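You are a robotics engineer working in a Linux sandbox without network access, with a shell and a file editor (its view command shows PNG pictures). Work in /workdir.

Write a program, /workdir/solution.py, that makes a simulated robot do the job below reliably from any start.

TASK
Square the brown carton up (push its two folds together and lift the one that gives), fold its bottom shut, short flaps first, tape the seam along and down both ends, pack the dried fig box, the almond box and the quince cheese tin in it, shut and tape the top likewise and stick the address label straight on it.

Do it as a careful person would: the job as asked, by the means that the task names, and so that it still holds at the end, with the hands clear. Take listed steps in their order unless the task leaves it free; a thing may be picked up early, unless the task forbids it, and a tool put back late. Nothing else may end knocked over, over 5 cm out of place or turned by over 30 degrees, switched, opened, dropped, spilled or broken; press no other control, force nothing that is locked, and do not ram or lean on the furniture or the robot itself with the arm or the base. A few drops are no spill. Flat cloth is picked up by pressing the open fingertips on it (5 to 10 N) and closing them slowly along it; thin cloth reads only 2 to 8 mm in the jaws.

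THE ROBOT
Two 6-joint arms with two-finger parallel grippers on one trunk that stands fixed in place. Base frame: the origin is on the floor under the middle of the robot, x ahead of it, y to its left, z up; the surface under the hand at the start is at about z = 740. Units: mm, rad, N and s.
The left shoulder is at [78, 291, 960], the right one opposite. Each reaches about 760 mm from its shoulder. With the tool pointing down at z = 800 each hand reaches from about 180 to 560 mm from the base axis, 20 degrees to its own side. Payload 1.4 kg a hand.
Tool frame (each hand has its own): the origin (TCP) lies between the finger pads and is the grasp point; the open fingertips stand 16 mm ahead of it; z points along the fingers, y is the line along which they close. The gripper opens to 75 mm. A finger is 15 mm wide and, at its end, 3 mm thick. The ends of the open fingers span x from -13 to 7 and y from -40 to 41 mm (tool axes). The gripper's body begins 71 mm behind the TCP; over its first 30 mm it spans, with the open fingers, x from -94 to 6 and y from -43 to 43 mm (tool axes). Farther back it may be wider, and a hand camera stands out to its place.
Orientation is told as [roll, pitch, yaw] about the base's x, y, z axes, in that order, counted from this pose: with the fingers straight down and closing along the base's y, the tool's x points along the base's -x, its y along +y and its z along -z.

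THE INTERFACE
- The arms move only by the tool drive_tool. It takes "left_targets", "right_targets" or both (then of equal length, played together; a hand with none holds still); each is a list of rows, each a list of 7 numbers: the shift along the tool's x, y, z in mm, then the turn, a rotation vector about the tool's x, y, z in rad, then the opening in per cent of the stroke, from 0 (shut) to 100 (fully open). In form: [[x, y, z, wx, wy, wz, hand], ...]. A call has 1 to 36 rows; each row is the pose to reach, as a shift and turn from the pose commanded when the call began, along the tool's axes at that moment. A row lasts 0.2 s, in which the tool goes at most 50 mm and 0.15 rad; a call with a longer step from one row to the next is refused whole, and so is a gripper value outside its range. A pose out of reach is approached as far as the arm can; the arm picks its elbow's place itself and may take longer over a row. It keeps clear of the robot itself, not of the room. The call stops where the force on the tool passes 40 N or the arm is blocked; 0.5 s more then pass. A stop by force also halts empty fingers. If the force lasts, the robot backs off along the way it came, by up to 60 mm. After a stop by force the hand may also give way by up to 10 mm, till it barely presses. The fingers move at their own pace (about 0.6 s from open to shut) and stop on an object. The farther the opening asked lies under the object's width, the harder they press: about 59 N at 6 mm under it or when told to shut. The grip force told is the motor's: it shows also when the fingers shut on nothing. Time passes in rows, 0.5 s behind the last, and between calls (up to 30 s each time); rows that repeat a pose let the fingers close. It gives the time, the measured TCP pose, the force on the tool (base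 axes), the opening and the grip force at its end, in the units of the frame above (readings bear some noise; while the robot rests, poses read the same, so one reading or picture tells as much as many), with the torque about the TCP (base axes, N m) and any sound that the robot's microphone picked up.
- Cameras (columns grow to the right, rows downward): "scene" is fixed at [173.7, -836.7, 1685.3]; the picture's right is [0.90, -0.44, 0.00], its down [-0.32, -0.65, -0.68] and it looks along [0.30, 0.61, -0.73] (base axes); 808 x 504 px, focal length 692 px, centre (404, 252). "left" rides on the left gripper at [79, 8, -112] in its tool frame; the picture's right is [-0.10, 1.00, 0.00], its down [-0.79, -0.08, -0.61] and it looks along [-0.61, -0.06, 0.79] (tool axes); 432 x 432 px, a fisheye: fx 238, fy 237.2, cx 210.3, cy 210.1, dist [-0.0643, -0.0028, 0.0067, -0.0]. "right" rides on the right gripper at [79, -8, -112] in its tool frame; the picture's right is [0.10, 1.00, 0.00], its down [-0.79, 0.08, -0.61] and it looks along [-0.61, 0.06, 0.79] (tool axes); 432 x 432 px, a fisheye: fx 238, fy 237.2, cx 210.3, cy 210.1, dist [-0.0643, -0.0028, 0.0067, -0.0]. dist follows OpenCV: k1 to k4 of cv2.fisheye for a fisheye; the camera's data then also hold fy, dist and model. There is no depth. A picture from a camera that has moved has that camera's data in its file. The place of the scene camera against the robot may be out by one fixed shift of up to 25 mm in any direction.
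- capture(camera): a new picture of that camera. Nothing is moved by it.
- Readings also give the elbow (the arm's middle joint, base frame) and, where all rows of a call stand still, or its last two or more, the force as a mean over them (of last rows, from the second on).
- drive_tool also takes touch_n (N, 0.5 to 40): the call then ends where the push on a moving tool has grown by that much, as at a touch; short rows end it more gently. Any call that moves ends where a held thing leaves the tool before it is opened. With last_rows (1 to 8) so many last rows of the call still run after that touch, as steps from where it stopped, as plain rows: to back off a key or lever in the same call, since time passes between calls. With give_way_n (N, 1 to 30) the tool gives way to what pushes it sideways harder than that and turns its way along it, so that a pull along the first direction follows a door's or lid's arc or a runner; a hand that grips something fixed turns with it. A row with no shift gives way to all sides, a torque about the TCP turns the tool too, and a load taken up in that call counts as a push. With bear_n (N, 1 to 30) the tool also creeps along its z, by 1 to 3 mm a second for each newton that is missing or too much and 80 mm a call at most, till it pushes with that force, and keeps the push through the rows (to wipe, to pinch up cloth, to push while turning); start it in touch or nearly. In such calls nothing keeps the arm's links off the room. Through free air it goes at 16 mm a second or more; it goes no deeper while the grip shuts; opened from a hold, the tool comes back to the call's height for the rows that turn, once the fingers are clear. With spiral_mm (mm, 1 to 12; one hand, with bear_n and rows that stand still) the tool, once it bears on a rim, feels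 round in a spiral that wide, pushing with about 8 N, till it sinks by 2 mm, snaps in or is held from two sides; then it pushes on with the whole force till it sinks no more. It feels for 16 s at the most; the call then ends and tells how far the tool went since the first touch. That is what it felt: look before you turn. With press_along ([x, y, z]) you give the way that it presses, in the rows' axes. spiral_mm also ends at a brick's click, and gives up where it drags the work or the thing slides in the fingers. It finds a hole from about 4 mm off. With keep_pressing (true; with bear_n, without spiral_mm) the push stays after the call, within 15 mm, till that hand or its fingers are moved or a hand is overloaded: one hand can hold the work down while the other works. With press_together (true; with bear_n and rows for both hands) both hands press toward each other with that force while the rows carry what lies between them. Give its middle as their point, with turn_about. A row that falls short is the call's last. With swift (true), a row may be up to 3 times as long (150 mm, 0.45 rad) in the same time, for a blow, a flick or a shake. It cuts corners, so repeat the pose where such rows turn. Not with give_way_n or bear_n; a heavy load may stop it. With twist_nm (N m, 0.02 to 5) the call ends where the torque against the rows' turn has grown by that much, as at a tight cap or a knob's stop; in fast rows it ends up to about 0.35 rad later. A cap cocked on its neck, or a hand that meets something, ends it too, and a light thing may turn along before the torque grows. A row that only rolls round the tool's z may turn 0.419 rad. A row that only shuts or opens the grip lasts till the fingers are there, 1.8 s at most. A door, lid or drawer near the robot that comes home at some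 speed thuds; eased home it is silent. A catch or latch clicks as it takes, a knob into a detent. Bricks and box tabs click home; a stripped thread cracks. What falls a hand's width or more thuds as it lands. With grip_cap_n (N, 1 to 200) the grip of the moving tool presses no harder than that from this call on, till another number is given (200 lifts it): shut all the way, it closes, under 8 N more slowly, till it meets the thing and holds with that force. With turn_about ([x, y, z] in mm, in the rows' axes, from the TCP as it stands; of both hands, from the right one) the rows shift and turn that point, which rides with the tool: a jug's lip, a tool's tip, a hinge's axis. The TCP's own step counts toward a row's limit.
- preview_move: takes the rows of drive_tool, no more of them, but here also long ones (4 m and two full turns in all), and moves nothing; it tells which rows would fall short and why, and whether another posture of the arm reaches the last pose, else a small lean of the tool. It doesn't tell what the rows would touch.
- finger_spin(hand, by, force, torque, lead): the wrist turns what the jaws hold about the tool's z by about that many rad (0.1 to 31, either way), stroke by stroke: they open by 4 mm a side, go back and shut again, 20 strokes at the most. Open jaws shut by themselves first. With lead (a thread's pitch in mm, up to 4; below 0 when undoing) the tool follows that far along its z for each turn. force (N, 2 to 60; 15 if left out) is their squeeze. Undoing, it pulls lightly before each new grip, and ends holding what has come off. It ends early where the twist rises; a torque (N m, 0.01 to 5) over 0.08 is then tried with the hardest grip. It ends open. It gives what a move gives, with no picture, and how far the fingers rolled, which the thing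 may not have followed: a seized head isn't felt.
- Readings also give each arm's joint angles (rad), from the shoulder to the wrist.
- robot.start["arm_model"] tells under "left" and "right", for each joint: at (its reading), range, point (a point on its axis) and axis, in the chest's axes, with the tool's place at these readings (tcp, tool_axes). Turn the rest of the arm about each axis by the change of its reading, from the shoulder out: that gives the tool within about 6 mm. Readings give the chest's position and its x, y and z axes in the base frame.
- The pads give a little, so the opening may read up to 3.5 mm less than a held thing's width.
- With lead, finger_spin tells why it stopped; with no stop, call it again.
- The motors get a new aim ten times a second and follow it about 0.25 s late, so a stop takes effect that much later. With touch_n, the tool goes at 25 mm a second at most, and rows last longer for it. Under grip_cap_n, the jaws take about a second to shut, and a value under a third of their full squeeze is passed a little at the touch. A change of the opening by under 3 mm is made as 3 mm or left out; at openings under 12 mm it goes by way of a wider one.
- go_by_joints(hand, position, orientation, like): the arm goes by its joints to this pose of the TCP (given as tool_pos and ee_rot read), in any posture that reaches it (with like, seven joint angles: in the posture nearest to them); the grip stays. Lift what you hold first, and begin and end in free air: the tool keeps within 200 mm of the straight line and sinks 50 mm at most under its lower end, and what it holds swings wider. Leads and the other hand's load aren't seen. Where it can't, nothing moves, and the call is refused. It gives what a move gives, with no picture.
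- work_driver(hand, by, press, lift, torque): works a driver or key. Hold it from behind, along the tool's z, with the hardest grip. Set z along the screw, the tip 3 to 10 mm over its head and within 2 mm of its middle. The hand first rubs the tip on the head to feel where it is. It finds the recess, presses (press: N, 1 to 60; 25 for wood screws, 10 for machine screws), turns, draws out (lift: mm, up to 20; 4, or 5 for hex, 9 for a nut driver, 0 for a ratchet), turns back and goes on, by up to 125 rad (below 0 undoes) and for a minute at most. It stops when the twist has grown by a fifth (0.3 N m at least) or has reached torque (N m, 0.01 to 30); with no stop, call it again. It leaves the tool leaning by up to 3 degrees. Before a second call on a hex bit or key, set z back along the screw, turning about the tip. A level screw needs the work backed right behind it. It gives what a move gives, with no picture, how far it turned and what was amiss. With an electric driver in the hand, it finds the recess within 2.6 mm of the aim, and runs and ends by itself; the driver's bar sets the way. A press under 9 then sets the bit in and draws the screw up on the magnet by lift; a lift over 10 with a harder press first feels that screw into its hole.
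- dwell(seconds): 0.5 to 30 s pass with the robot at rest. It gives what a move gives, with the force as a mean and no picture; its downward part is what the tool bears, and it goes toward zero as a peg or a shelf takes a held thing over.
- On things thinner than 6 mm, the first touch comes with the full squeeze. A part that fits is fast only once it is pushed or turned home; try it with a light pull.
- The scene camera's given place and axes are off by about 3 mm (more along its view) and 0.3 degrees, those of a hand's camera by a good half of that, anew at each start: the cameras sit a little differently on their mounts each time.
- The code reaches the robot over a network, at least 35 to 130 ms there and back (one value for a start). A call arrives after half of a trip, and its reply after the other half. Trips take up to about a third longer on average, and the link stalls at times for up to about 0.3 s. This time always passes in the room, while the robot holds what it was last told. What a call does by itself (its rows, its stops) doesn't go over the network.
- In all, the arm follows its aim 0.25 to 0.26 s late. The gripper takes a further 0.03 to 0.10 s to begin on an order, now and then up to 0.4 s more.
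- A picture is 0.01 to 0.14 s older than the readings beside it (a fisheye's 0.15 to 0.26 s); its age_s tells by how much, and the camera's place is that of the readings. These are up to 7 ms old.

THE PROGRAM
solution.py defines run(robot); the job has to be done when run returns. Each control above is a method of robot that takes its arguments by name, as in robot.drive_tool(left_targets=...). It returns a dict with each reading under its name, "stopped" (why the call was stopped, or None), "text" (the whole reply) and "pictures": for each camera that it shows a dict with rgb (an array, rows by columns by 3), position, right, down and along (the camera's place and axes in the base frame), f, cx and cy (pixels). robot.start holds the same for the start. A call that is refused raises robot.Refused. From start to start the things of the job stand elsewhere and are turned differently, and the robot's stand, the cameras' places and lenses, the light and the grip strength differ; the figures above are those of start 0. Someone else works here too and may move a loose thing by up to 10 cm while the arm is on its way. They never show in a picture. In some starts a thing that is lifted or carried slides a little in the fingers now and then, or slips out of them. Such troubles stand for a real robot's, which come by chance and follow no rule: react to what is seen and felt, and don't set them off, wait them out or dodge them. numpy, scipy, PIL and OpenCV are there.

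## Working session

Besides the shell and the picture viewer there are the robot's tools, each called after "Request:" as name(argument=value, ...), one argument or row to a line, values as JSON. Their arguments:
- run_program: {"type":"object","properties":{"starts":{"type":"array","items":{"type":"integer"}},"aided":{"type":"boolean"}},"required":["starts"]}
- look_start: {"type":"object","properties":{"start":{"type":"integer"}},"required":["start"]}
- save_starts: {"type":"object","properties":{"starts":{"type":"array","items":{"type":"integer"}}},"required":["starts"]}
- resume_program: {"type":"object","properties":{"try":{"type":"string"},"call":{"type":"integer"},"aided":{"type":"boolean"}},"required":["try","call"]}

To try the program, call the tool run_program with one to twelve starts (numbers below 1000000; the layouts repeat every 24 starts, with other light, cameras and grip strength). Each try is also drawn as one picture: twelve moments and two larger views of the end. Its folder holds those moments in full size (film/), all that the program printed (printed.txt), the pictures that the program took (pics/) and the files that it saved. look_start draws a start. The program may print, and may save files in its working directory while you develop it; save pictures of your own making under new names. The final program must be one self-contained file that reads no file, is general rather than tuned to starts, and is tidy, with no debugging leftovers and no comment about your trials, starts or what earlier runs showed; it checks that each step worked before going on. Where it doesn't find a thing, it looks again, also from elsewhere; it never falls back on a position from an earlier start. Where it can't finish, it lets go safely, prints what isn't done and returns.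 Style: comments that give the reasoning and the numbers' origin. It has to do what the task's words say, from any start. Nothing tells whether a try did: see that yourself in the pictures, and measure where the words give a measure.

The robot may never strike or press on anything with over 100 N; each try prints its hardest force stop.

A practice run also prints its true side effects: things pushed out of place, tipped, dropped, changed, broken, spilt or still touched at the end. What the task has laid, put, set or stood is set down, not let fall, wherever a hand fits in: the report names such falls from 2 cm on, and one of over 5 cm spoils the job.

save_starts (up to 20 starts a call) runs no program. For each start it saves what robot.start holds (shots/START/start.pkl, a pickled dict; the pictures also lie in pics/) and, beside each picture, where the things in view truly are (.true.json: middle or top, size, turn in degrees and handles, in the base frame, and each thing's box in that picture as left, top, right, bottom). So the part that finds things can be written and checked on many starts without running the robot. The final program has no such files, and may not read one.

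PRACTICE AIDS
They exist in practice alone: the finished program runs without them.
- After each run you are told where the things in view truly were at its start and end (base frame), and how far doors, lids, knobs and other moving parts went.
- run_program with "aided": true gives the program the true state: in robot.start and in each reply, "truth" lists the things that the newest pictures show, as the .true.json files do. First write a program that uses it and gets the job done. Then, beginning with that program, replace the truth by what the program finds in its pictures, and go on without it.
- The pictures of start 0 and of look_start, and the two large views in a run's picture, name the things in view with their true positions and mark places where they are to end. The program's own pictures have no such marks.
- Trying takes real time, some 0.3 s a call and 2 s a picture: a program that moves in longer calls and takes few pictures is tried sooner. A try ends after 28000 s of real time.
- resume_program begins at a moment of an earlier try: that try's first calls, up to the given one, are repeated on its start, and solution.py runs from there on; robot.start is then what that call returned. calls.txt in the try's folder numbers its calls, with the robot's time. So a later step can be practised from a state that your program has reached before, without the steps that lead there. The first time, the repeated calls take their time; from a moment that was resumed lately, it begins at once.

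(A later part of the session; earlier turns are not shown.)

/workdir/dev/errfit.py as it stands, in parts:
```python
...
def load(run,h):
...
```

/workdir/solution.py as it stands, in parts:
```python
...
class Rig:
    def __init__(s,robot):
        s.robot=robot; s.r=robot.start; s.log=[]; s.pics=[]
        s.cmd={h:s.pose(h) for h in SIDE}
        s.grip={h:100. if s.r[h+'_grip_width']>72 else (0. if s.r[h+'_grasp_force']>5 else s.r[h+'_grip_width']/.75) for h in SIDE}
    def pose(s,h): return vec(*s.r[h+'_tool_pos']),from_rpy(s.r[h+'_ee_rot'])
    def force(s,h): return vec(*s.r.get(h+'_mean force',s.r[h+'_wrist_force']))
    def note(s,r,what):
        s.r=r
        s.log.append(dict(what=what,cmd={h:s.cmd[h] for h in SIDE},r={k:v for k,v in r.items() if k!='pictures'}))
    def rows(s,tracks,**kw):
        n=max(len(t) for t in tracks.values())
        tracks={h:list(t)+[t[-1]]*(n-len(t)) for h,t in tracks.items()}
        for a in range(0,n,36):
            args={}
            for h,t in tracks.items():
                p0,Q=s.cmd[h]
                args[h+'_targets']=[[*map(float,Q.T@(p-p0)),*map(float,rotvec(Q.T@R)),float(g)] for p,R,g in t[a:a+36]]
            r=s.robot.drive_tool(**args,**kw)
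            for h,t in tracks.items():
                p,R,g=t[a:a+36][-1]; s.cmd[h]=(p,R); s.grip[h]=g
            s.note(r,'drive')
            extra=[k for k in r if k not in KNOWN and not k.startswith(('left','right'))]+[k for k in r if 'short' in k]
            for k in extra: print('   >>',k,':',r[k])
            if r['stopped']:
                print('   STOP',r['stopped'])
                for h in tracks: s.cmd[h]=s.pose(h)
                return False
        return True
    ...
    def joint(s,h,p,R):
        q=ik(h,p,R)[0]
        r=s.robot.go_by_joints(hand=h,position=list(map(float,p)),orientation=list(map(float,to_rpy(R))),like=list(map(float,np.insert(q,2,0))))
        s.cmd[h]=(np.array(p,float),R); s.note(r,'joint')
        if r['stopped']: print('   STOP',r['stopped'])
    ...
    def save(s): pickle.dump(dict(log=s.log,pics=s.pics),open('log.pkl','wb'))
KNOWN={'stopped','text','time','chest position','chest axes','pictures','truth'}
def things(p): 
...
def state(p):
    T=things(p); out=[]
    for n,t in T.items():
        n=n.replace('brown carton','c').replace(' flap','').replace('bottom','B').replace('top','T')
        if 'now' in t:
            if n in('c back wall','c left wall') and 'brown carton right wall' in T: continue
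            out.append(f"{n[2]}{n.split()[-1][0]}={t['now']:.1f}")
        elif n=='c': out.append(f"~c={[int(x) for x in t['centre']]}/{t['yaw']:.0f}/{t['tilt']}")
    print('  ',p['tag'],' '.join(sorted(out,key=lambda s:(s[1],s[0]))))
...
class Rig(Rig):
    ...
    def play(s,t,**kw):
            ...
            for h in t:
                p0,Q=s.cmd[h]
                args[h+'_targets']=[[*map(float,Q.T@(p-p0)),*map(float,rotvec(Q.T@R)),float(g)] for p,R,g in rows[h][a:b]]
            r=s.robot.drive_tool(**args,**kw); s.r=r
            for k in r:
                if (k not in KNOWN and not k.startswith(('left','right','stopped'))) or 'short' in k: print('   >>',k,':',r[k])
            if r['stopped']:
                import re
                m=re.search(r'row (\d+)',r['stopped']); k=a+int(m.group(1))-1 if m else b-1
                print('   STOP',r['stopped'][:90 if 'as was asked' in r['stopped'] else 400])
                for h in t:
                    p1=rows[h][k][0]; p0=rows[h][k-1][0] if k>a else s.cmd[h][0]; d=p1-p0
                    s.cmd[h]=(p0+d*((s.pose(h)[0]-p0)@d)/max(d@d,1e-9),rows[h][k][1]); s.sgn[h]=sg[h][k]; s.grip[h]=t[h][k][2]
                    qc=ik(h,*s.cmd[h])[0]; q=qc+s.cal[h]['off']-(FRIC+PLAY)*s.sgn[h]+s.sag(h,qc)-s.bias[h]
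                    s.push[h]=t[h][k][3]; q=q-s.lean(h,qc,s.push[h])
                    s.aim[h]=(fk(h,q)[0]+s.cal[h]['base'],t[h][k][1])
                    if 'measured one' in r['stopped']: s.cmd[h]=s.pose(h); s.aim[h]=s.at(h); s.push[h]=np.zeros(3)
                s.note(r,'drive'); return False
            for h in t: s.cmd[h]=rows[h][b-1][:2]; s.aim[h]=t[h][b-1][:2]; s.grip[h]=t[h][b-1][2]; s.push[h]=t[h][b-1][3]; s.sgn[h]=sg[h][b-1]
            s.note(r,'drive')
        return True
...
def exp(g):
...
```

View /workdir/v/s.png

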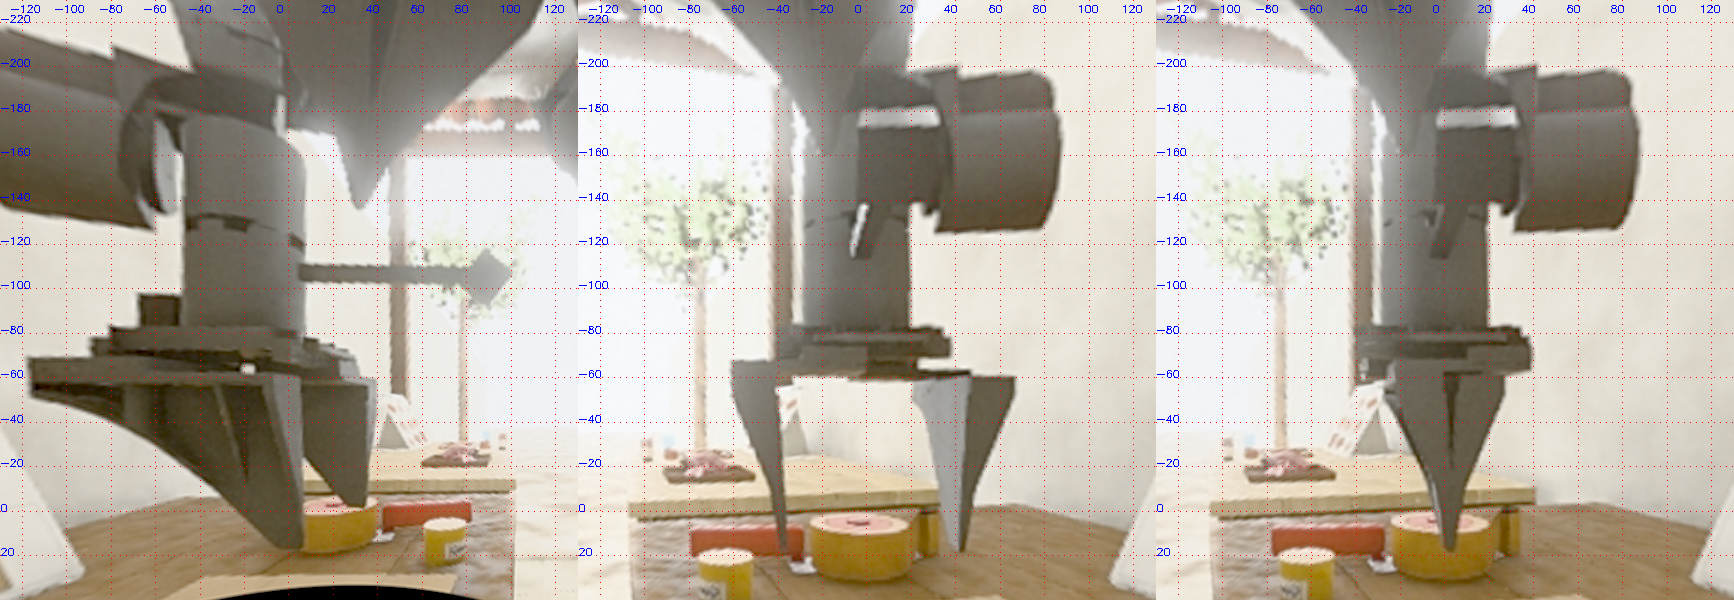

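```bash
cd /workdir; mkdir -p src
cat > src/a_math.py <<'F'
import re

import cv2
import numpy as np
from scipy import ndimage
from scipy.optimize import least_squares
from scipy.spatial.transform import Rotation

# ---------------------------------------------------------------- geometry (mm, rad, N; base frame)

X, Y, Z = np.eye(3)
DEG = np.pi / 180
TABLE = 740.0
DOWN = np.diag([-1.0, 1.0, -1.0])       # tool axes with the fingers straight down
HANDS = ('left', 'right')
SIDE = {'left': 1, 'right': -1}
OTHER = {'left': 'right', 'right': 'left'}


class GiveUp(Exception):
    """A step that cannot be done; the text says which."""


def vec(*a):
    return np.array(a, float)


def norm(v):
    return float(np.linalg.norm(v))


def unit(v):
    return np.asarray(v, float) / np.linalg.norm(v)


def wrap(a, period=2 * np.pi):
    return (a + period / 2) % period - period / 2


def rot(v):
    return cv2.Rodrigues(np.asarray(v, float).reshape(3))[0]


def rotvec(R):
    return Rotation.from_matrix(R).as_rotvec()


def about(axis, angle):
    """Turn about base axis 0, 1 or 2; an array of angles gives an array of matrices."""
    angle = np.asarray(angle, float)
    R = np.zeros(angle.shape + (3, 3))
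    i, j = (axis + 1) % 3, (axis + 2) % 3
    R[..., axis, axis] = 1
    R[..., i, i] = R[..., j, j] = np.cos(angle)
    R[..., j, i] = np.sin(angle)
    R[..., i, j] = -np.sin(angle)
    return R


def Rx(a):
    return about(0, a)


def Ry(a):
    return about(1, a)


def Rz(a):
    return about(2, a)


def heading(v):
    return float(np.arctan2(v[1], v[0]))


def level(a):
    return vec(np.cos(a), np.sin(a), 0)


def axes(z, x):
    """Tool axes with the fingers along z and the camera's side as near to x as can be."""
    z = unit(z)
    x = unit(x - z * np.dot(x, z))
    return np.column_stack([x, np.cross(z, x), z])


# ---------------------------------------------------------------- the arms

# Link lengths and joint ranges, reduced from robot.start["arm_model"]; the right arm mirrors the left.
SHOULDER, UPPER, FORE, FORE_TILT, WRIST = 20.0, 264.0, 252.4, 0.2395, 74.0
WRIST_TO_TCP = vec(44.2, 0, 166)
RANGE = np.array([[-2.583, 3.019], [-1.535, 2.059], [0.035, 3.054], [-1.535, 1.535], [0.035, 3.106], [-2.059, 2.059]])


def mount(hand):
    return vec(60, 300 * SIDE[hand], 960)


def chain(hand, q):
    """TCP, tool axes, and a point on each joint's axis with that axis. Takes one posture or many."""
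    s, q = SIDE[hand], np.moveaxis(np.asarray(q, float), -1, 0)
    A = Rz(-s * q[0])
    B = A @ Ry(q[1] + q[2] + q[3])
    C = B @ Rx(-s * (q[4] - np.pi / 2))
    R = C @ Rz(-s * q[5])
    shoulder = mount(hand) + A[..., 0] * SHOULDER
    elbow = shoulder + (A @ Ry(q[1]))[..., 2] * UPPER
    fore = elbow + (A @ Ry(q[1] + q[2] - FORE_TILT))[..., 2] * FORE
    wrist = fore + B[..., 2] * WRIST
    points = np.stack([0 * wrist + mount(hand), shoulder, elbow, fore, wrist, wrist], -2)
    turns = np.stack([-s * A[..., 2], A[..., 1], A[..., 1], A[..., 1], -s * B[..., 0], -s * C[..., 2]], -2)
    return wrist + R @ WRIST_TO_TCP, R, points, turns


def fk(hand, q):
    return chain(hand, q)[:2]


def ik(hand, p, R):
    """Elbow-up posture for one pose or many, and how far (rad) it keeps from the joints' ends and a straight arm."""
    s = SIDE[hand]
    w = p - R @ WRIST_TO_TCP - mount(hand)
    swing = np.arctan2(w[..., 1], w[..., 0])
    z = np.einsum('...ji,...j->...i', Rz(swing), R[..., 2])
    aside = np.arcsin(np.clip(-z[..., 1], -1, 1))
    pitch = np.arctan2(z[..., 0], z[..., 2])
    pitch = np.where(pitch < -np.pi / 2, pitch + 2 * np.pi, pitch)
    out = np.hypot(w[..., 0], w[..., 1]) - SHOULDER - WRIST * np.sin(pitch)
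    up = w[..., 2] - WRIST * np.cos(pitch)
    far = np.hypot(out, up)
    bend = np.arccos(np.clip((far ** 2 - UPPER ** 2 - FORE ** 2) / (2 * UPPER * FORE), -1, 1))
    q2 = np.arctan2(out, up) - np.arctan2(FORE * np.sin(bend), UPPER + FORE * np.cos(bend))
    q3 = bend + FORE_TILT
    M = np.swapaxes(Rz(swing) @ Ry(pitch) @ Rx(aside), -1, -2) @ R
    q = np.stack([-s * swing, q2, q3, pitch - q2 - q3, np.pi / 2 - s * aside,
                  -s * np.arctan2(M[..., 1, 0], M[..., 0, 0])], -1)
    margin = np.minimum(q - RANGE[:, 0], RANGE[:, 1] - q).min(-1)
    margin = np.minimum(margin, 1.4 - np.abs(aside))        # the wrist is singular at a quarter turn aside
    return q, np.minimum(margin, bend - 0.25 - np.maximum(far - UPPER - FORE, 0) / 100)


def joint_torque(hand, q, force, point):
    """N m at each joint that make the tool push with this force at this point (tool frame)."""
    p, R, points, turns = chain(hand, q)
    return np.einsum('...ij,...j->...i', np.cross(turns, (p + R @ point)[..., None, :] - points), force) / 1000


# ---------------------------------------------------------------- what could collide

def finger_balls():
    """One finger as balls (x, y from its inner face, z, radius): a fin that widens toward the tool's -x."""
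    balls = []
    for z, back, r in ((13.5, -10, 2.2), (8, -15, 2.8), (0, -22, 4), (-10, -31, 5.2), (-21, -43, 6.5),
                       (-33, -62, 8.5), (-44, -85, 9), (-58, -96, 12)):
        count = int(np.clip((6 - back) / (2.4 * r), 2, 4))
        balls += [(x, r, z, r) for x in np.linspace(back + r, 6 - r, count)]
    return np.array(balls)


FINGER = finger_balls()
PALM = np.array([(x, y, -72, 13) for x in (-82, -57, -32, -7) for y in (-30, 0, 30)]      # slide plate
                + [(-44, 0, z, 32) for z in (-105, -130, -160)] + [(-82, 0, -92, 14)]     # motor
                + [(x, 0, -117, 8) for x in (0, 20, 40, 60)] + [(87, 0, -121, 20)])       # camera on its rod


def arm_balls(hand, q, gap, held=None):
    """Centres (..., n, 3) and radii of balls that cover the arm, fingers first; held adds balls in the tool frame."""
    p, R, points, turns = chain(hand, q)
    fingers = FINGER + vec(0, gap / 2, 0, 0)
    tool = np.vstack([fingers, fingers * vec(1, -1, 1, 1), PALM] + ([] if held is None else [held]))
    shoulder, elbow, fore, wrist = (points[..., i, :] for i in range(1, 5))
    knee = elbow + np.cross((fore - elbow) / FORE, turns[..., 1, :]) * 55      # the forearm is cranked at the elbow
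    motor = -SIDE[hand] * turns[..., 4, :]
    links = ([(shoulder + (elbow - shoulder) * t, 45) for t in (0, 0.25, 0.5, 0.75, 1)]
             + [(knee + (fore - knee) * t, 40) for t in (0.1, 0.3, 0.5, 0.7, 0.85, 1)]
             + [((fore + wrist) / 2, 36), (wrist - motor * 55, 38)])
    centres = np.concatenate([p[..., None, :] + np.einsum('...ij,kj->...ki', R, tool[:, :3]),
                              np.stack([c for c, _ in links], -2)], -2)
    return centres, np.r_[tool[:, 3], [r for _, r in links]]


class Box:
    """A block in the room: its middle, its axes as columns, and its full size."""

    def __init__(self, centre, R, size):
        self.centre, self.R, self.half = np.asarray(centre, float), R, np.asarray(size, float) / 2

    def distance(self, points):
        d = np.abs((points - self.centre) @ self.R) - self.half
        return np.linalg.norm(np.maximum(d, 0), axis=-1) + np.minimum(d.max(-1), 0)

    def corners(self):
        signs = np.array([(i, j, k) for i in (-1, 1) for j in (-1, 1) for k in (-1, 1)])
        return self.centre + signs * self.half @ self.R.T


def clear_of(balls, boxes):
    """Least gap between the balls of an arm (one posture or many) and the boxes."""
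    centres, radii = balls
    return min([float((b.distance(centres) - radii).min()) for b in boxes], default=1e3)


def apart(a, b):
    """Least gap between two arms, posture by posture."""
    (ca, ra), (cb, rb) = a, b
    d2 = (ca ** 2).sum(-1)[..., :, None] + (cb ** 2).sum(-1)[..., None, :] - 2 * ca @ np.swapaxes(cb, -1, -2)
    return float((np.sqrt(np.maximum(d2, 0)) - ra[:, None] - rb).min())
F
python3 - <<'F'
exec(open('/workdir/src/a_math.py').read())
import time
q=vec(.4,.5,1.5,1.0,1.3,.3)
for h in HANDS:
    p,R,P,T=chain(h,q); print(p,ik(h,p,R))
    c,r=arm_balls(h,q,75); print(len(r),c[-13:].round(),P.round())
ns={}; exec(open('/workdir/dev/base.py').read(),ns); print(ns['fk']('right',q)[0], ns['jac']('right',q).T@np.r_[vec(1,2,3),0,0,0], joint_torque('right',q,vec(1,2,3),vec(0,0,0)))
Q=q+np.random.randn(100,6)*.1; t=time.time(); a=arm_balls('left',Q,75); b=arm_balls('right',Q,0); print(apart(a,b),time.time()-t)
F
```

```text
[392.5617293   97.5199965  909.97804895] (array([0.4, 0.5, 1.5, 1. , 1.3, 0.3]), np.float64(0.5349999999999999))
80 [[  78.  292.  960.]
 [ 108.  280. 1018.]
 [ 137.  268. 1076.]
 [ 166.  255. 1134.]
 [ 195.  243. 1192.]
 [ 226.  230. 1236.]
 [ 270.  211. 1215.]
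 [ 314.  193. 1195.]
 [ 358.  174. 1175.]
 [ 390.  160. 1159.]
 [ 423.  146. 1144.]
 [ 428.  144. 1107.]
 [ 483.  121. 1079.]] [[  60.  300.  960.]
 [  78.  292.  960.]
 [ 195.  243. 1192.]
 [ 423.  146. 1144.]
 [ 433.  142. 1071.]
 [ 433.  142. 1071.]]
[392.5617293  -97.5199965  909.97804895] (array([0.4, 0.5, 1.5, 1. , 1.3, 0.3]), np.float64(0.5349999999999999))
80 [[  78. -292.  960.]
 [ 108. -280. 1018.]
 [ 137. -268. 1076.]
 [ 166. -255. 1134.]
 [ 195. -243. 1192.]
 [ 226. -230. 1236.]
 [ 270. -211. 1215.]
 [ 314. -193. 1195.]
 [ 358. -174. 1175.]
 [ 390. -160. 1159.]
 [ 423. -146. 1144.]
 [ 428. -144. 1107.]
 [ 483. -121. 1079.]] [[  60. -300.  960.]
 [  78. -292.  960.]
 [ 195. -243. 1192.]
 [ 423. -146. 1144.]
 [ 433. -142. 1071.]
 [ 433. -142. 1071.]]
[392.5617293  -97.5199965  909.97804895] [ 0.46264346 -1.18050939 -1.19463971 -0.37011792 -0.38287494  0.1174554 ] [ 0.46264346 -1.18050939 -1.19463971 -0.37011792 -0.38287494  0.1174554 ]
-24.27697106350817 0.017574310302734375
```

```bash
cd /workdir; cat > src/b_rig.py <<'F'


# ---------------------------------------------------------------- moving the arms

# Measured by reversing each joint in free air: how far it stays behind its command, and its play behind the reading.
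DRAG = vec(0.28, 0.62, 0.52, 0.33, 0.48, 0.40) * DEG
PLAY = vec(0.18, 0.03, 0.03, 0.03, 0.06, 0.09) * DEG
STIFFNESS = vec(80, 80, 80, 10, 10, 10)      # N m/rad, from the give under known loads
TIP = vec(-1, 0, 16)                         # middle of the fingertips, tool frame
OPEN = 75.0
STAND = Box((-85, 0, 595), np.eye(3), (440, 1000, 600))     # the plate that carries the arms


def to(p=None, R=None, gap=None, push=None):
    """A waypoint: TCP, tool axes, opening (mm) and the force to press with; None keeps what was."""
    return [p, R, gap, push]


def tip_at(point, R, spot=TIP, gap=None, push=None):
    """The waypoint that puts a spot of the tool (or of what it holds) on a point."""
    return to(point - R @ spot, R, gap, push)


class Arm:
    """What is known of one arm. All poses but `sent` are true ones, with the reading errors taken out."""

    def __init__(self, hand):
        self.hand = hand
        self.offset, self.shift, self.eye = np.zeros(6), np.zeros(3), np.zeros(6)     # joints, base, camera mount
        self.sense = np.zeros(6)        # the way each joint last moved, -1 to 1
        self.trim = np.zeros(6)         # what is left of the following error
        self.gap, self.push, self.spot = OPEN, np.zeros(3), TIP
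        self.load = None                # weight (N) and its place in the tool frame
        self.held = None                # balls that cover a held thing
        self.width = None               # the opening on a held thing
        self.aim = self.sent = None

    def joints(self, p, R):
        return ik(self.hand, p - self.shift, R)[0]

    def pose(self, q):
        p, R = fk(self.hand, q)
        return p + self.shift, R

    def reach(self, p, R):
        """Margin (rad) to the joints' ends, which hold for the readings and so for the uncorrected posture."""
        return float(np.min(ik(self.hand, *fk(self.hand, self.joints(p, R) - self.offset))[1]
                            if np.min(ik(self.hand, p - self.shift, R)[1]) > -0.1 else -1))

    def balls(self, q, gap=None):
        gap = self.gap if gap is None else gap
        centres, radii = arm_balls(self.hand, q, max(gap, self.width or 0), self.held)
        return centres + self.shift, radii

    def lead(self, q, sense, push):
        """How far the command has to lie beyond a true posture: reading error, friction, load and wanted push."""
        torque = joint_torque(self.hand, q, push, self.spot)
        if self.load is not None:
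            torque = torque + joint_torque(self.hand, q, self.load[0] * Z, self.load[1])
        return (DRAG + PLAY) * sense + torque / STIFFNESS + self.trim - self.offset


class Rig:
    """Both arms, driven in true poses. `room` returns the boxes that free moves keep away from."""

    def __init__(self, robot, room):
        self.robot, self.room, self.reply = robot, room, robot.start
        self.arm = {h: Arm(h) for h in HANDS}
        self.rng = np.random.default_rng(0)
        for h in HANDS:
            self.arm[h].sent = self.arm[h].aim = self.read(h)

    def read(self, hand):
        roll, pitch, yaw = self.reply[hand + '_ee_rot']
        return vec(*self.reply[hand + '_tool_pos']), Rz(yaw) @ Ry(pitch) @ Rx(roll) @ DOWN

    def posture(self, hand):
        arm = self.arm[hand]
        return ik(hand, *self.read(hand))[0] + arm.offset - PLAY * arm.sense

    def at(self, hand):
        return self.arm[hand].pose(self.posture(hand))

    def point(self, hand, spot=TIP):
        p, R = self.at(hand)
        return p + R @ spot

    def opening(self, hand):
        return self.reply[hand + '_grip_width']

    def wait(self, seconds):
        self.reply = self.robot.dwell(seconds=seconds)

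    def grip(self, hand, gap, cap=200):
        self.reply = self.robot.drive_tool(**{hand + '_targets': [[0, 0, 0, 0, 0, 0, gap / OPEN * 100]]},
                                           grip_cap_n=cap)
        self.arm[hand].gap = gap

    def steps(self, ways, speed, turn):
        """Cuts the waypoints of one or both hands into rows that keep in step."""
        rows = {h: [] for h in ways}
        last = {h: [*self.arm[h].aim, self.arm[h].gap, self.arm[h].push] for h in ways}
        for i in range(max(map(len, ways.values()))):
            goal = {h: [old if new is None else new for new, old in zip(w[min(i, len(w) - 1)], last[h])]
                    for h, w in ways.items()}
            spin = {h: rotvec(last[h][1].T @ goal[h][1]) for h in ways}
            n = max(int(np.ceil(max(norm(goal[h][0] - last[h][0]) / speed, norm(spin[h]) / turn,
                                    norm(goal[h][3] - last[h][3]) / 2, 1) - 1e-6)) for h in ways)
            for h in ways:
                a, b = last[h], goal[h]
                rows[h] += [(a[0] + (b[0] - a[0]) * t, a[1] @ rot(spin[h] * t), b[2], a[3] + (b[3] - a[3]) * t)
                            for t in np.arange(1, n + 1) / n]
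            last = goal
        return rows

    def go(self, left=None, right=None, speed=25, turn=0.1, hold=0, **options):
        """Straight moves through the waypoints; speed (mm) and turn (rad) are per row. False if it was stopped."""
        ways = {h: w for h, w in zip(HANDS, (left, right)) if w is not None}
        rows = self.steps(ways, speed, turn)
        return self.play({h: r + r[-1:] * hold for h, r in rows.items()}, **options)

    def move(self, hand, *ways, **options):
        return self.go(**{hand: list(ways)}, **options)

    def shift(self, hand, by, **options):
        return self.move(hand, to(self.arm[hand].aim[0] + by), **options)

    def play(self, rows, **options):
        plan = {}
        for h, track in rows.items():
            arm, plan[h] = self.arm[h], []
            before, sense = arm.joints(*arm.aim), arm.sense
            for p, R, gap, push in track:
                q = arm.joints(p, R)
                sense = np.clip(sense + (q - before) / (0.15 * DEG), -1, 1)
                plan[h].append((*fk(h, q + arm.lead(q, sense, push)), sense))
                before = q
        count = len(plan[h])
        for first in range(0, count, 36):
            last = min(first + 36, count) - 1
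            targets = {}
            for h in rows:
                p0, R0 = self.arm[h].sent
                targets[h + '_targets'] = [[*map(float, R0.T @ (plan[h][i][0] - p0)),
                                            *map(float, rotvec(R0.T @ plan[h][i][1])),
                                            float(rows[h][i][2] / OPEN * 100)] for i in range(first, last + 1)]
            self.reply = self.robot.drive_tool(**targets, **options)
            stopped = self.reply['stopped']
            row = re.search(r'row (\d+)', stopped or '')
            last = min(first + int(row.group(1)) - 1, last) if row else last
            for h in rows:
                arm = self.arm[h]
                start = plan[h][last - 1][0] if last > first else arm.sent[0]
                arm.aim, (arm.gap, arm.push) = rows[h][last][:2], rows[h][last][2:]
                arm.sent, arm.sense = plan[h][last][:2], plan[h][last][2]
                if stopped:
                    self.after_stop(h, start, 'measured one' in stopped)
            if stopped:
                return False
        return True

    def after_stop(self, hand, start, reset):
        """A stop leaves the command on the row's line as far as the tool got, or puts it on the measured pose."""
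        arm = self.arm[hand]
        if reset:
            arm.sent, arm.push = self.read(hand), np.zeros(3)
        else:
            line = arm.sent[0] - start
            arm.sent = start + line * ((self.read(hand)[0] - start) @ line) / max(line @ line, 1e-9), arm.sent[1]
        q = ik(hand, *arm.sent)[0]
        arm.aim = arm.pose(q - arm.lead(q + arm.offset, arm.sense, arm.push))

    def settle(self, hand):
        """In free air: takes out what is left of the following error."""
        arm = self.arm[hand]
        arm.trim = np.clip(arm.trim + arm.joints(*arm.aim) - self.posture(hand), -0.1, 0.1)
        self.move(hand, to(), hold=1)

    # -- free moves

    def clearance(self, hand, q, boxes, gap=None, other=True):
        """For each posture, the least gap to the table, the stand, the boxes and the other arm."""
        centres, radii = self.arm[hand].balls(q, gap)
        gaps = [centres[..., 2] - radii - TABLE] + [b.distance(centres) - radii for b in boxes]
        least = np.minimum(np.min(gaps, 0).min(-1), (STAND.distance(centres) - radii)[..., :-13].min(-1))
        if other:
            mate = self.arm[OTHER[hand]]
            c, r = mate.balls(mate.joints(*mate.aim))
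            d2 = (centres ** 2).sum(-1)[..., None] + (c ** 2).sum(-1) - 2 * centres @ c.T
            least = np.minimum(least, (np.sqrt(np.maximum(d2, 0)) - r - radii[:, None]).min((-1, -2)))
        return least

    def judge(self, hand, ways, boxes, gap=None, other=False, table=False):
        """Least joint margin (rad) and least gap (mm) to the boxes over a list of waypoints."""
        p, R = np.array([w[0] for w in ways]), np.array([w[1] for w in ways])
        arm = self.arm[hand]
        reach = arm.reach(p, R)
        if reach < 0:
            return reach, -1e3
        q = arm.joints(p, R)
        if table or other:
            return reach, float(self.clearance(hand, q, boxes, gap, other).min())
        return reach, clear_of(arm.balls(q, gap), boxes)

    def route(self, hand, goal, gap):
        """A path in joint space that keeps 20 mm off everything, or less close to its two ends."""
        arm, boxes = self.arm[hand], self.room()
        start = arm.joints(*arm.aim)
        ends = [(q, float(self.clearance(hand, q, boxes, gap))) for q in (start, goal)]

        def free(a, b):
            q = np.linspace(a, b, int(np.abs(b - a).max() / 0.03) + 2)
            need = np.min([np.full(len(q), 20.0)] + [c - 1 + 25 * np.abs(q - e).max(1) for e, c in ends], 0)
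            p, R = arm.pose(q)
            return (np.abs(arm.joints(p, R) - q).max() < 1e-3 and arm.reach(p, R) > 0.02
                    and bool((self.clearance(hand, q, boxes, gap) >= need).all()))

        if free(start, goal):
            return [start, goal]
        # Two trees grow toward each other (RRT-connect); the path is then cut short.
        trees = [[(start, None)], [(goal, None)]]
        low, high = np.minimum(start, goal) - 0.7, np.maximum(start, goal) + 0.7
        for attempt in range(2500):
            mine, theirs = trees[attempt % 2], trees[1 - attempt % 2]
            wish = self.rng.uniform(np.maximum(low, RANGE[:, 0]), np.minimum(high, RANGE[:, 1]))
            near = min(mine, key=lambda node: norm(node[0] - wish))
            new = near[0] + (wish - near[0]) * min(1, self.rng.uniform(0.15, 0.6) / norm(wish - near[0]))
            if not free(near[0], new):
                continue
            mine.append((new, near))
            meet = min(theirs, key=lambda node: norm(node[0] - new))
            if free(new, meet[0]):
                break
        else:
            raise GiveUp(f'the {hand} arm finds no free way')
        halves = []
        for node in ((mine[-1], meet) if attempt % 2 == 0 else (meet, mine[-1])):
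            halves.append([])
            while node:
                halves[-1].append(node[0])
                node = node[1]
        path = halves[0][::-1] + halves[1]
        for _ in range(40):
            i, j = sorted(self.rng.integers(0, len(path) - 1, 2))
            a, b = (path[k] + (path[k + 1] - path[k]) * self.rng.random() for k in (i, j))
            if i < j and free(a, b):
                path = path[:i + 1] + [a, b] + path[j + 1:]
        return path

    def travel(self, hand, way, pace=1.0):
        """Takes one hand to a waypoint through free air."""
        arm = self.arm[hand]
        gap = arm.gap if way[2] is None else way[2]
        if arm.reach(way[0], way[1]) < 0.02:
            raise GiveUp(f'the {hand} arm cannot reach {np.round(way[0])}')
        path = self.route(hand, arm.joints(way[0], way[1]), max(gap, arm.gap))
        fine = np.vstack([np.linspace(a, b, 40) for a, b in zip(path, path[1:])])
        p, R = arm.pose(fine)
        turn = np.linalg.norm(Rotation.from_matrix(np.swapaxes(R[:-1], 1, 2) @ R[1:]).as_rotvec(), axis=1)
        # Rows of 36 mm or 0.11 rad leave room for the lead under the call's limits; the ends are eased.
        cost = np.r_[0, np.cumsum(np.maximum(np.linalg.norm(np.diff(p, axis=0), axis=1) / 36, turn / 0.11))] / pace
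        share = np.r_[0.5, np.ones(max(int(np.ceil(cost[-1] - 1.1)), 0)), 0.6]
        marks = np.cumsum(share) / share.sum() * cost[-1]
        p, R = arm.pose(np.column_stack([np.interp(marks, cost, column) for column in fine.T]))
        if not self.play({hand: [(a, b, gap, np.zeros(3)) for a, b in zip(p, R)]}):
            raise Stopped(f"the {hand} arm was stopped on its way: {self.reply['stopped']}")


class Stopped(GiveUp):
    """A free move that ended early, as when a held thing slips out."""
F
cat > src/c_model.py <<'F'


# ---------------------------------------------------------------- the carton

# Measured in the pictures: inner length and width, board, and the flaps with their creases' heights from the middle.
LONG, SHORT, BOARD, FLAP = 210.0, 150.0, 3.6, 75.0
CREASE = {'front': 56.0, 'back': 56.0, 'left': 52.0, 'right': 52.0}
WALLS = ('front', 'left', 'back', 'right')
END = {'bottom': -1, 'top': 1}
FLAT = 2 * DEG
LID = 56 + BOARD / 2        # from the middle to the outside of the shut long flaps
RIM = 56 + FLAP             # from the middle to the edge of the open long flaps


class Carton:
    """Frame: x from the bottom to the top, y along the front wall toward the left wall, z from front to back.

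    The origin is where the middle will be once it is square, fixed to the front wall.
    """

    def __init__(self, p, R, skew=np.pi / 2, flaps=None):
        self.p, self.R, self.skew = p, R, skew
        self.flaps = dict(flaps or {(e, w): 0.0 for e in END for w in WALLS})

    def copy(self, **change):
        twin = Carton(self.p, self.R, self.skew, self.flaps)
        twin.__dict__.update(change)
        return twin

    def place(self, x, y, z):
        return self.p + self.R @ vec(x, y, z)

    def wall(self, name):
        """Middle, direction along it, outward normal and length of a wall, in the base frame."""
        rise = vec(0, -np.cos(self.skew), np.sin(self.skew))
        a, b = vec(0, LONG / 2, -SHORT / 2), vec(0, -LONG / 2, -SHORT / 2)
        start, end = {'front': (b, a), 'left': (a, a + rise * SHORT), 'back': (a + rise * SHORT, b + rise * SHORT),
                      'right': (b + rise * SHORT, b)}[name]
        along = unit(end - start)
        out = np.cross(along, X)
        return self.p + self.R @ ((start + end + out * BOARD) / 2), self.R @ along, self.R @ out, norm(end - start)

    def hinge(self, end, name):
        """Middle of a flap's crease, the flap's direction when open, and the wall's outward normal."""
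        middle, _, out, _ = self.wall(name)
        up = self.R[:, 0] * END[end]
        return middle + up * CREASE[name], up, out

    def on_flap(self, end, name, angle, radius, lift=0.0):
        """A point at this radius from the crease, `lift` off the flap's outer face, with the flap at this angle."""
        crease, up, out = self.hinge(end, name)
        c, s = np.cos(angle), np.sin(angle)
        return crease + (up * c - out * s) * radius + (out * c + up * s) * (lift + BOARD / 2)

    def panels(self):
        """The twelve boards as boxes: first axis away from the carton's middle, second along the wall."""
        boxes = {}
        for name in WALLS:
            middle, along, out, length = self.wall(name)
            boxes[name] = Box(middle, np.column_stack([self.R[:, 0], along, out]), (2 * CREASE[name], length, BOARD))
            for end in END:
                crease, up, _ = self.hinge(end, name)
                c, s = np.cos(self.flaps[end, name]), np.sin(self.flaps[end, name])
                R = np.column_stack([up * c - out * s, along, out * c + up * s])
                boxes[end, name] = Box(crease + R[:, 0] * FLAP / 2, R, (FLAP, length - 6, BOARD))
        return boxes

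    def boxes(self):
        return list(self.panels().values())
F
cat > dev/dev.py <<'F'


# ================= dev only
import pickle, contextlib, time as _time
CAL6={'left': {'off': [0.003, 0.01336, -0.00106, 0.05125, 0.0129, -0.01617], 'base': [13.87, 1.57, 0.2], 'eye': [-0.78425, 0.1867, -1.87198, -0.00441, -0.00619, 0.00025]}, 'right': {'off': [0.01306, 0.00241, -0.00057, -0.0752, 0.02708, 0.02859], 'base': [-16.36, -1.68, 5.19], 'eye': [-0.72112, 0.49226, 0.93442, -0.00329, -0.0062, 0.00042]}}
KNOWN={'stopped','text','time','chest position','chest axes','pictures','truth'}
LOG=dict(log=[],pics=[],marks=[])
def things(t):
    if isinstance(t,dict): t=t.get('things',t)
    return {x['name']:x for x in t or []}
def brief(t):
    T=things(t); out=[]
    for n,t in T.items():
        m=n.replace('brown carton','c').replace(' flap','').replace('bottom','B').replace('top','T')
        if 'now' in t:
            if m in('c back wall','c left wall') and 'brown carton right wall' in T: continue
            out.append(f"{m[2]}{m.split()[-1][0]}={t['now']:.0f}")
    out.sort(key=lambda s:(s[1],s[0]))
    c=true_carton(T)
    if c: out.append(f"c={np.round(c.p).astype(int)} x{np.round(c.R[:,0],2)} y{np.round(c.R[:,1],2)}")
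    return ' '.join(out)
def true_carton(T,old=None):
    c=Carton(np.zeros(3),np.eye(3)) if old is None else Carton(np.zeros(3),np.eye(3),old.skew,old.flaps)
    for w in ('right','left','back'):
        t=T.get(f'brown carton {w} wall')
        if t: c.skew=(180-t['now'] if w=='back' else t['now'])*DEG
    A=[];B=[]
    for e in END:
        for w in WALLS:
            t=T.get(f'brown carton {w} {e} flap')
            if t:
                c.flaps[e,w]=t['now']*DEG; A+=[c.hinge(e,w)[0],c.panels()[e,w].centre]; B+=[t['pivot'],t['centre']]
    for w in WALLS[1:]:
        t=T.get(f'brown carton {w} wall')
        if t: A.append(c.wall(w)[0]); B.append(t['centre'])
    if len(A)<4: return None
    A=np.array(A);B=np.array(B,float); r,_=Rotation.align_vectors(B-B.mean(0),A-A.mean(0)); c.R=r.as_matrix(); c.p=B.mean(0)-c.R@A.mean(0)
    return c
class Spy:
    """wraps the robot: logs every call"""
    def __init__(s,robot): s.robot=robot; s.start=robot.start; s.Refused=robot.Refused; s.n=0; s.truth=robot.start.get('truth')
    def __getattr__(s,name):
        def call(**kw):
            r=getattr(s.robot,name)(**kw); s.n+=1
            LOG['log'].append(dict(name=name,n=s.n,r={k:v for k,v in r.items() if k not in('pictures','truth')},kw={k:v for k,v in kw.items() if 'targets' not in k}))
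            for k in r:
                if (k not in KNOWN and not k.startswith(('left','right','stopped'))) or 'short' in k: print(f'   >> #{s.n} t={r["time"]:.0f}',k,':',r[k])
            if r.get('stopped'): print(f'   STOP #{s.n}',r['stopped'][:70 if 'as was asked' in r['stopped'] else 260])
            if name=='capture': s.truth=r.get('truth')
            return r
        return call
def show(g,h,tag=''):
    p,R=g.at(h); a=g.arm[h]; c,Q=a.aim; s=a.spot
    print(f"{tag:8s} t={g.reply['time']:.0f} {h[0]} spot {np.round(p+R@s)} err {np.round(p+R@s-c-Q@s,1)} {np.round(rotvec(R@Q.T)/DEG,1)} F {np.round(g.reply.get(h+'_mean force',g.reply[h+'_wrist_force']),1)} w {g.opening(h)}")
def peek(g,cam,tag='',quiet=False):
    r=g.robot.capture(camera=cam); p=dict(r['pictures'][cam],cam=cam,tag=tag,truth=r.get('truth'),at={h:g.at(h) for h in HANDS},q={h:g.posture(h) for h in HANDS},n=g.robot.n)
    if cam!='scene':
        p0,Q0=g.read(cam); q,R=g.at(cam); e=g.arm[cam].eye; q=q+R@e[:3]; Q=R@rot(e[3:])@Q0.T
        p.update(position=Q@(p['position']-p0)+q,right=Q@p['right'],down=Q@p['down'],along=Q@p['along'])
    LOG['pics'].append(p)
    if not quiet: print(f"   [{len(LOG['pics'])-1} {tag}]",brief(p['truth']))
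    return things(p['truth'])
def mark(g,name,extra=None):
    st=pickle.dumps(dict(arm={h:g.arm[h].__dict__ for h in HANDS},extra=extra)); LOG['marks'].append((name,g.robot.n,st)); print(f'== mark {name} call {g.robot.n} t={g.reply["time"]:.0f}')
def run(robot):
    np.set_printoptions(suppress=True,precision=2,linewidth=200)
    spy=Spy(robot); spy.n=N0
    with open('log.txt','w') as f, contextlib.redirect_stdout(f):
        try: exp(spy,pickle.loads(ST) if ST else None)
        except Exception:
            import traceback; traceback.print_exc(file=f)
        finally: pickle.dump(LOG,open('log.pkl','wb'))
def dev_rig(robot,st,room):
    g=Rig(robot,room)
    if st:
        for h in HANDS: g.arm[h].__dict__.update(st['arm'][h])
    else:
        for h in HANDS:
            a=g.arm[h]; a.offset,a.shift,a.eye=(np.array(CAL6[h][k]) for k in('off','base','eye')); a.aim=g.at(h)
    return g
F
cat > dev/b.sh <<'F'
#!/bin/bash
# usage: b.sh exp.py [run mark]
cd /workdir
cat src/[a-c]*.py dev/dev.py $1 > solution.py
python3 - "$2" "$3" >> solution.py <<'G'
import sys,pickle,glob
st=None;n=0
if sys.argv[1]:
    run=glob.glob(f'/workdir/runs/{sys.argv[1]}*')[0]; d=pickle.load(open(run+'/log.pkl','rb'))
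    _,n,st=[m for m in d['marks'] if m[0]==sys.argv[2]][-1]; print('resume',run.split('/')[-1],'call',n,file=sys.stderr)
print(f'ST={st!r}\nN0={n}')
G
python3 -c "import ast;ast.parse(open('/workdir/solution.py').read())"
F
chmod +x dev/b.sh
cat > /tmp/t.py <<'F'
import glob
for f in sorted(glob.glob('/workdir/src/[a-c]*.py'))+['/workdir/dev/dev.py']: exec(open(f).read())
np.set_printoptions(suppress=True,precision=2,linewidth=200)
d=pickle.load(open('/workdir/runs/015_start6/log.pkl','rb'))
for p in d['pics'][:4]:
    T=things(p['truth']); c=true_carton(T); print(brief(p['truth']))
    print([ (k[0][0]+k[1][0],(c.hinge(*k)[0]-T[f'brown carton {k[1]} {k[0]} flap']['pivot']).round(1)) for k in c.flaps if f'brown carton {k[1]} {k[0]} flap' in T])
F
python3 /tmp/t.py
```

```text
bB=-2 fB=-1 lB=5 rB=5 bT=0 fT=1 lT=0 rT=-0 rw=130 c=[492 -54 819] x[ 1.    0.   -0.01] y[-0.  1.  0.]
[('bf', array([-0.6, -0.3, -0.3])), ('bl', array([-0.6, -0.2,  0.2])), ('bb', array([0. , 0.1, 0. ])), ('br', array([0.1, 0. , 0.5])), ('tf', array([ 0.4,  0.1, -0.2])), ('tl', array([0.4, 0.2, 0.4])), ('tb', array([ 0. , -0.5,  0.2])), ('tr', array([ 0.1,  0.4, -0.3]))]
bB=-1 fB=-0 lB=1 rB=3 bT=0 fT=1 lT=0 rT=-0 rw=110 c=[492 -54 819] x[ 1.  0. -0.] y[-0.  1. -0.]
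[('bf', array([-0.6, -0.1, -0.2])), ('bl', array([-0. , -0.2,  0.2])), ('bb', array([-0.6,  0.2,  0. ])), ('br', array([-0.1,  0.4,  0.6])), ('tf', array([ 0.4,  0.4, -0.3])), ('tl', array([-0. ,  0.2,  0.1])), ('tb', array([ 0.4, -0.3, -0.1])), ('tr', array([-0.1, -0.2,  0.5]))]
bB=0 fB=-0 lB=1 rB=2 bT=0 fT=1 lT=0 rT=-0 rw=90 c=[492 -54 819] x[1. 0. 0.] y[-0.  1.  0.]
[('bf', array([-0.5, -0.1, -0.1])), ('bl', array([ 0.1,  0.1, -0.3])), ('bb', array([-0.5, -0.3,  0.5])), ('br', array([-0. ,  0.5, -0.3])), ('tf', array([ 0.5,  0.4, -0.1])), ('tl', array([ 0.1, -0.5, -0.3])), ('tb', array([0.5, 0.1, 0.5])), ('tr', array([-0. , -0.1, -0.3]))]
bB=0 fB=-0 lB=1 rB=2 bT=0 fT=1 lT=0 rT=-0 rw=74 c=[492 -54 819] x[ 1.  0. -0.] y[-0.  1.  0.]
[('bf', array([-0.5, -0.2, -0.2])), ('bl', array([-0.8,  0.3,  0.1])), ('bb', array([-0.2,  0.4,  0.2])), ('br', array([ 0. , -0.1, -0.1])), ('tf', array([ 0.5,  0.2, -0.3])), ('tl', array([ 0.2, -0.3,  0. ])), ('tb', array([ 0.8, -0.2,  0.2])), ('tr', array([ 0. ,  0.3, -0.1]))]
```

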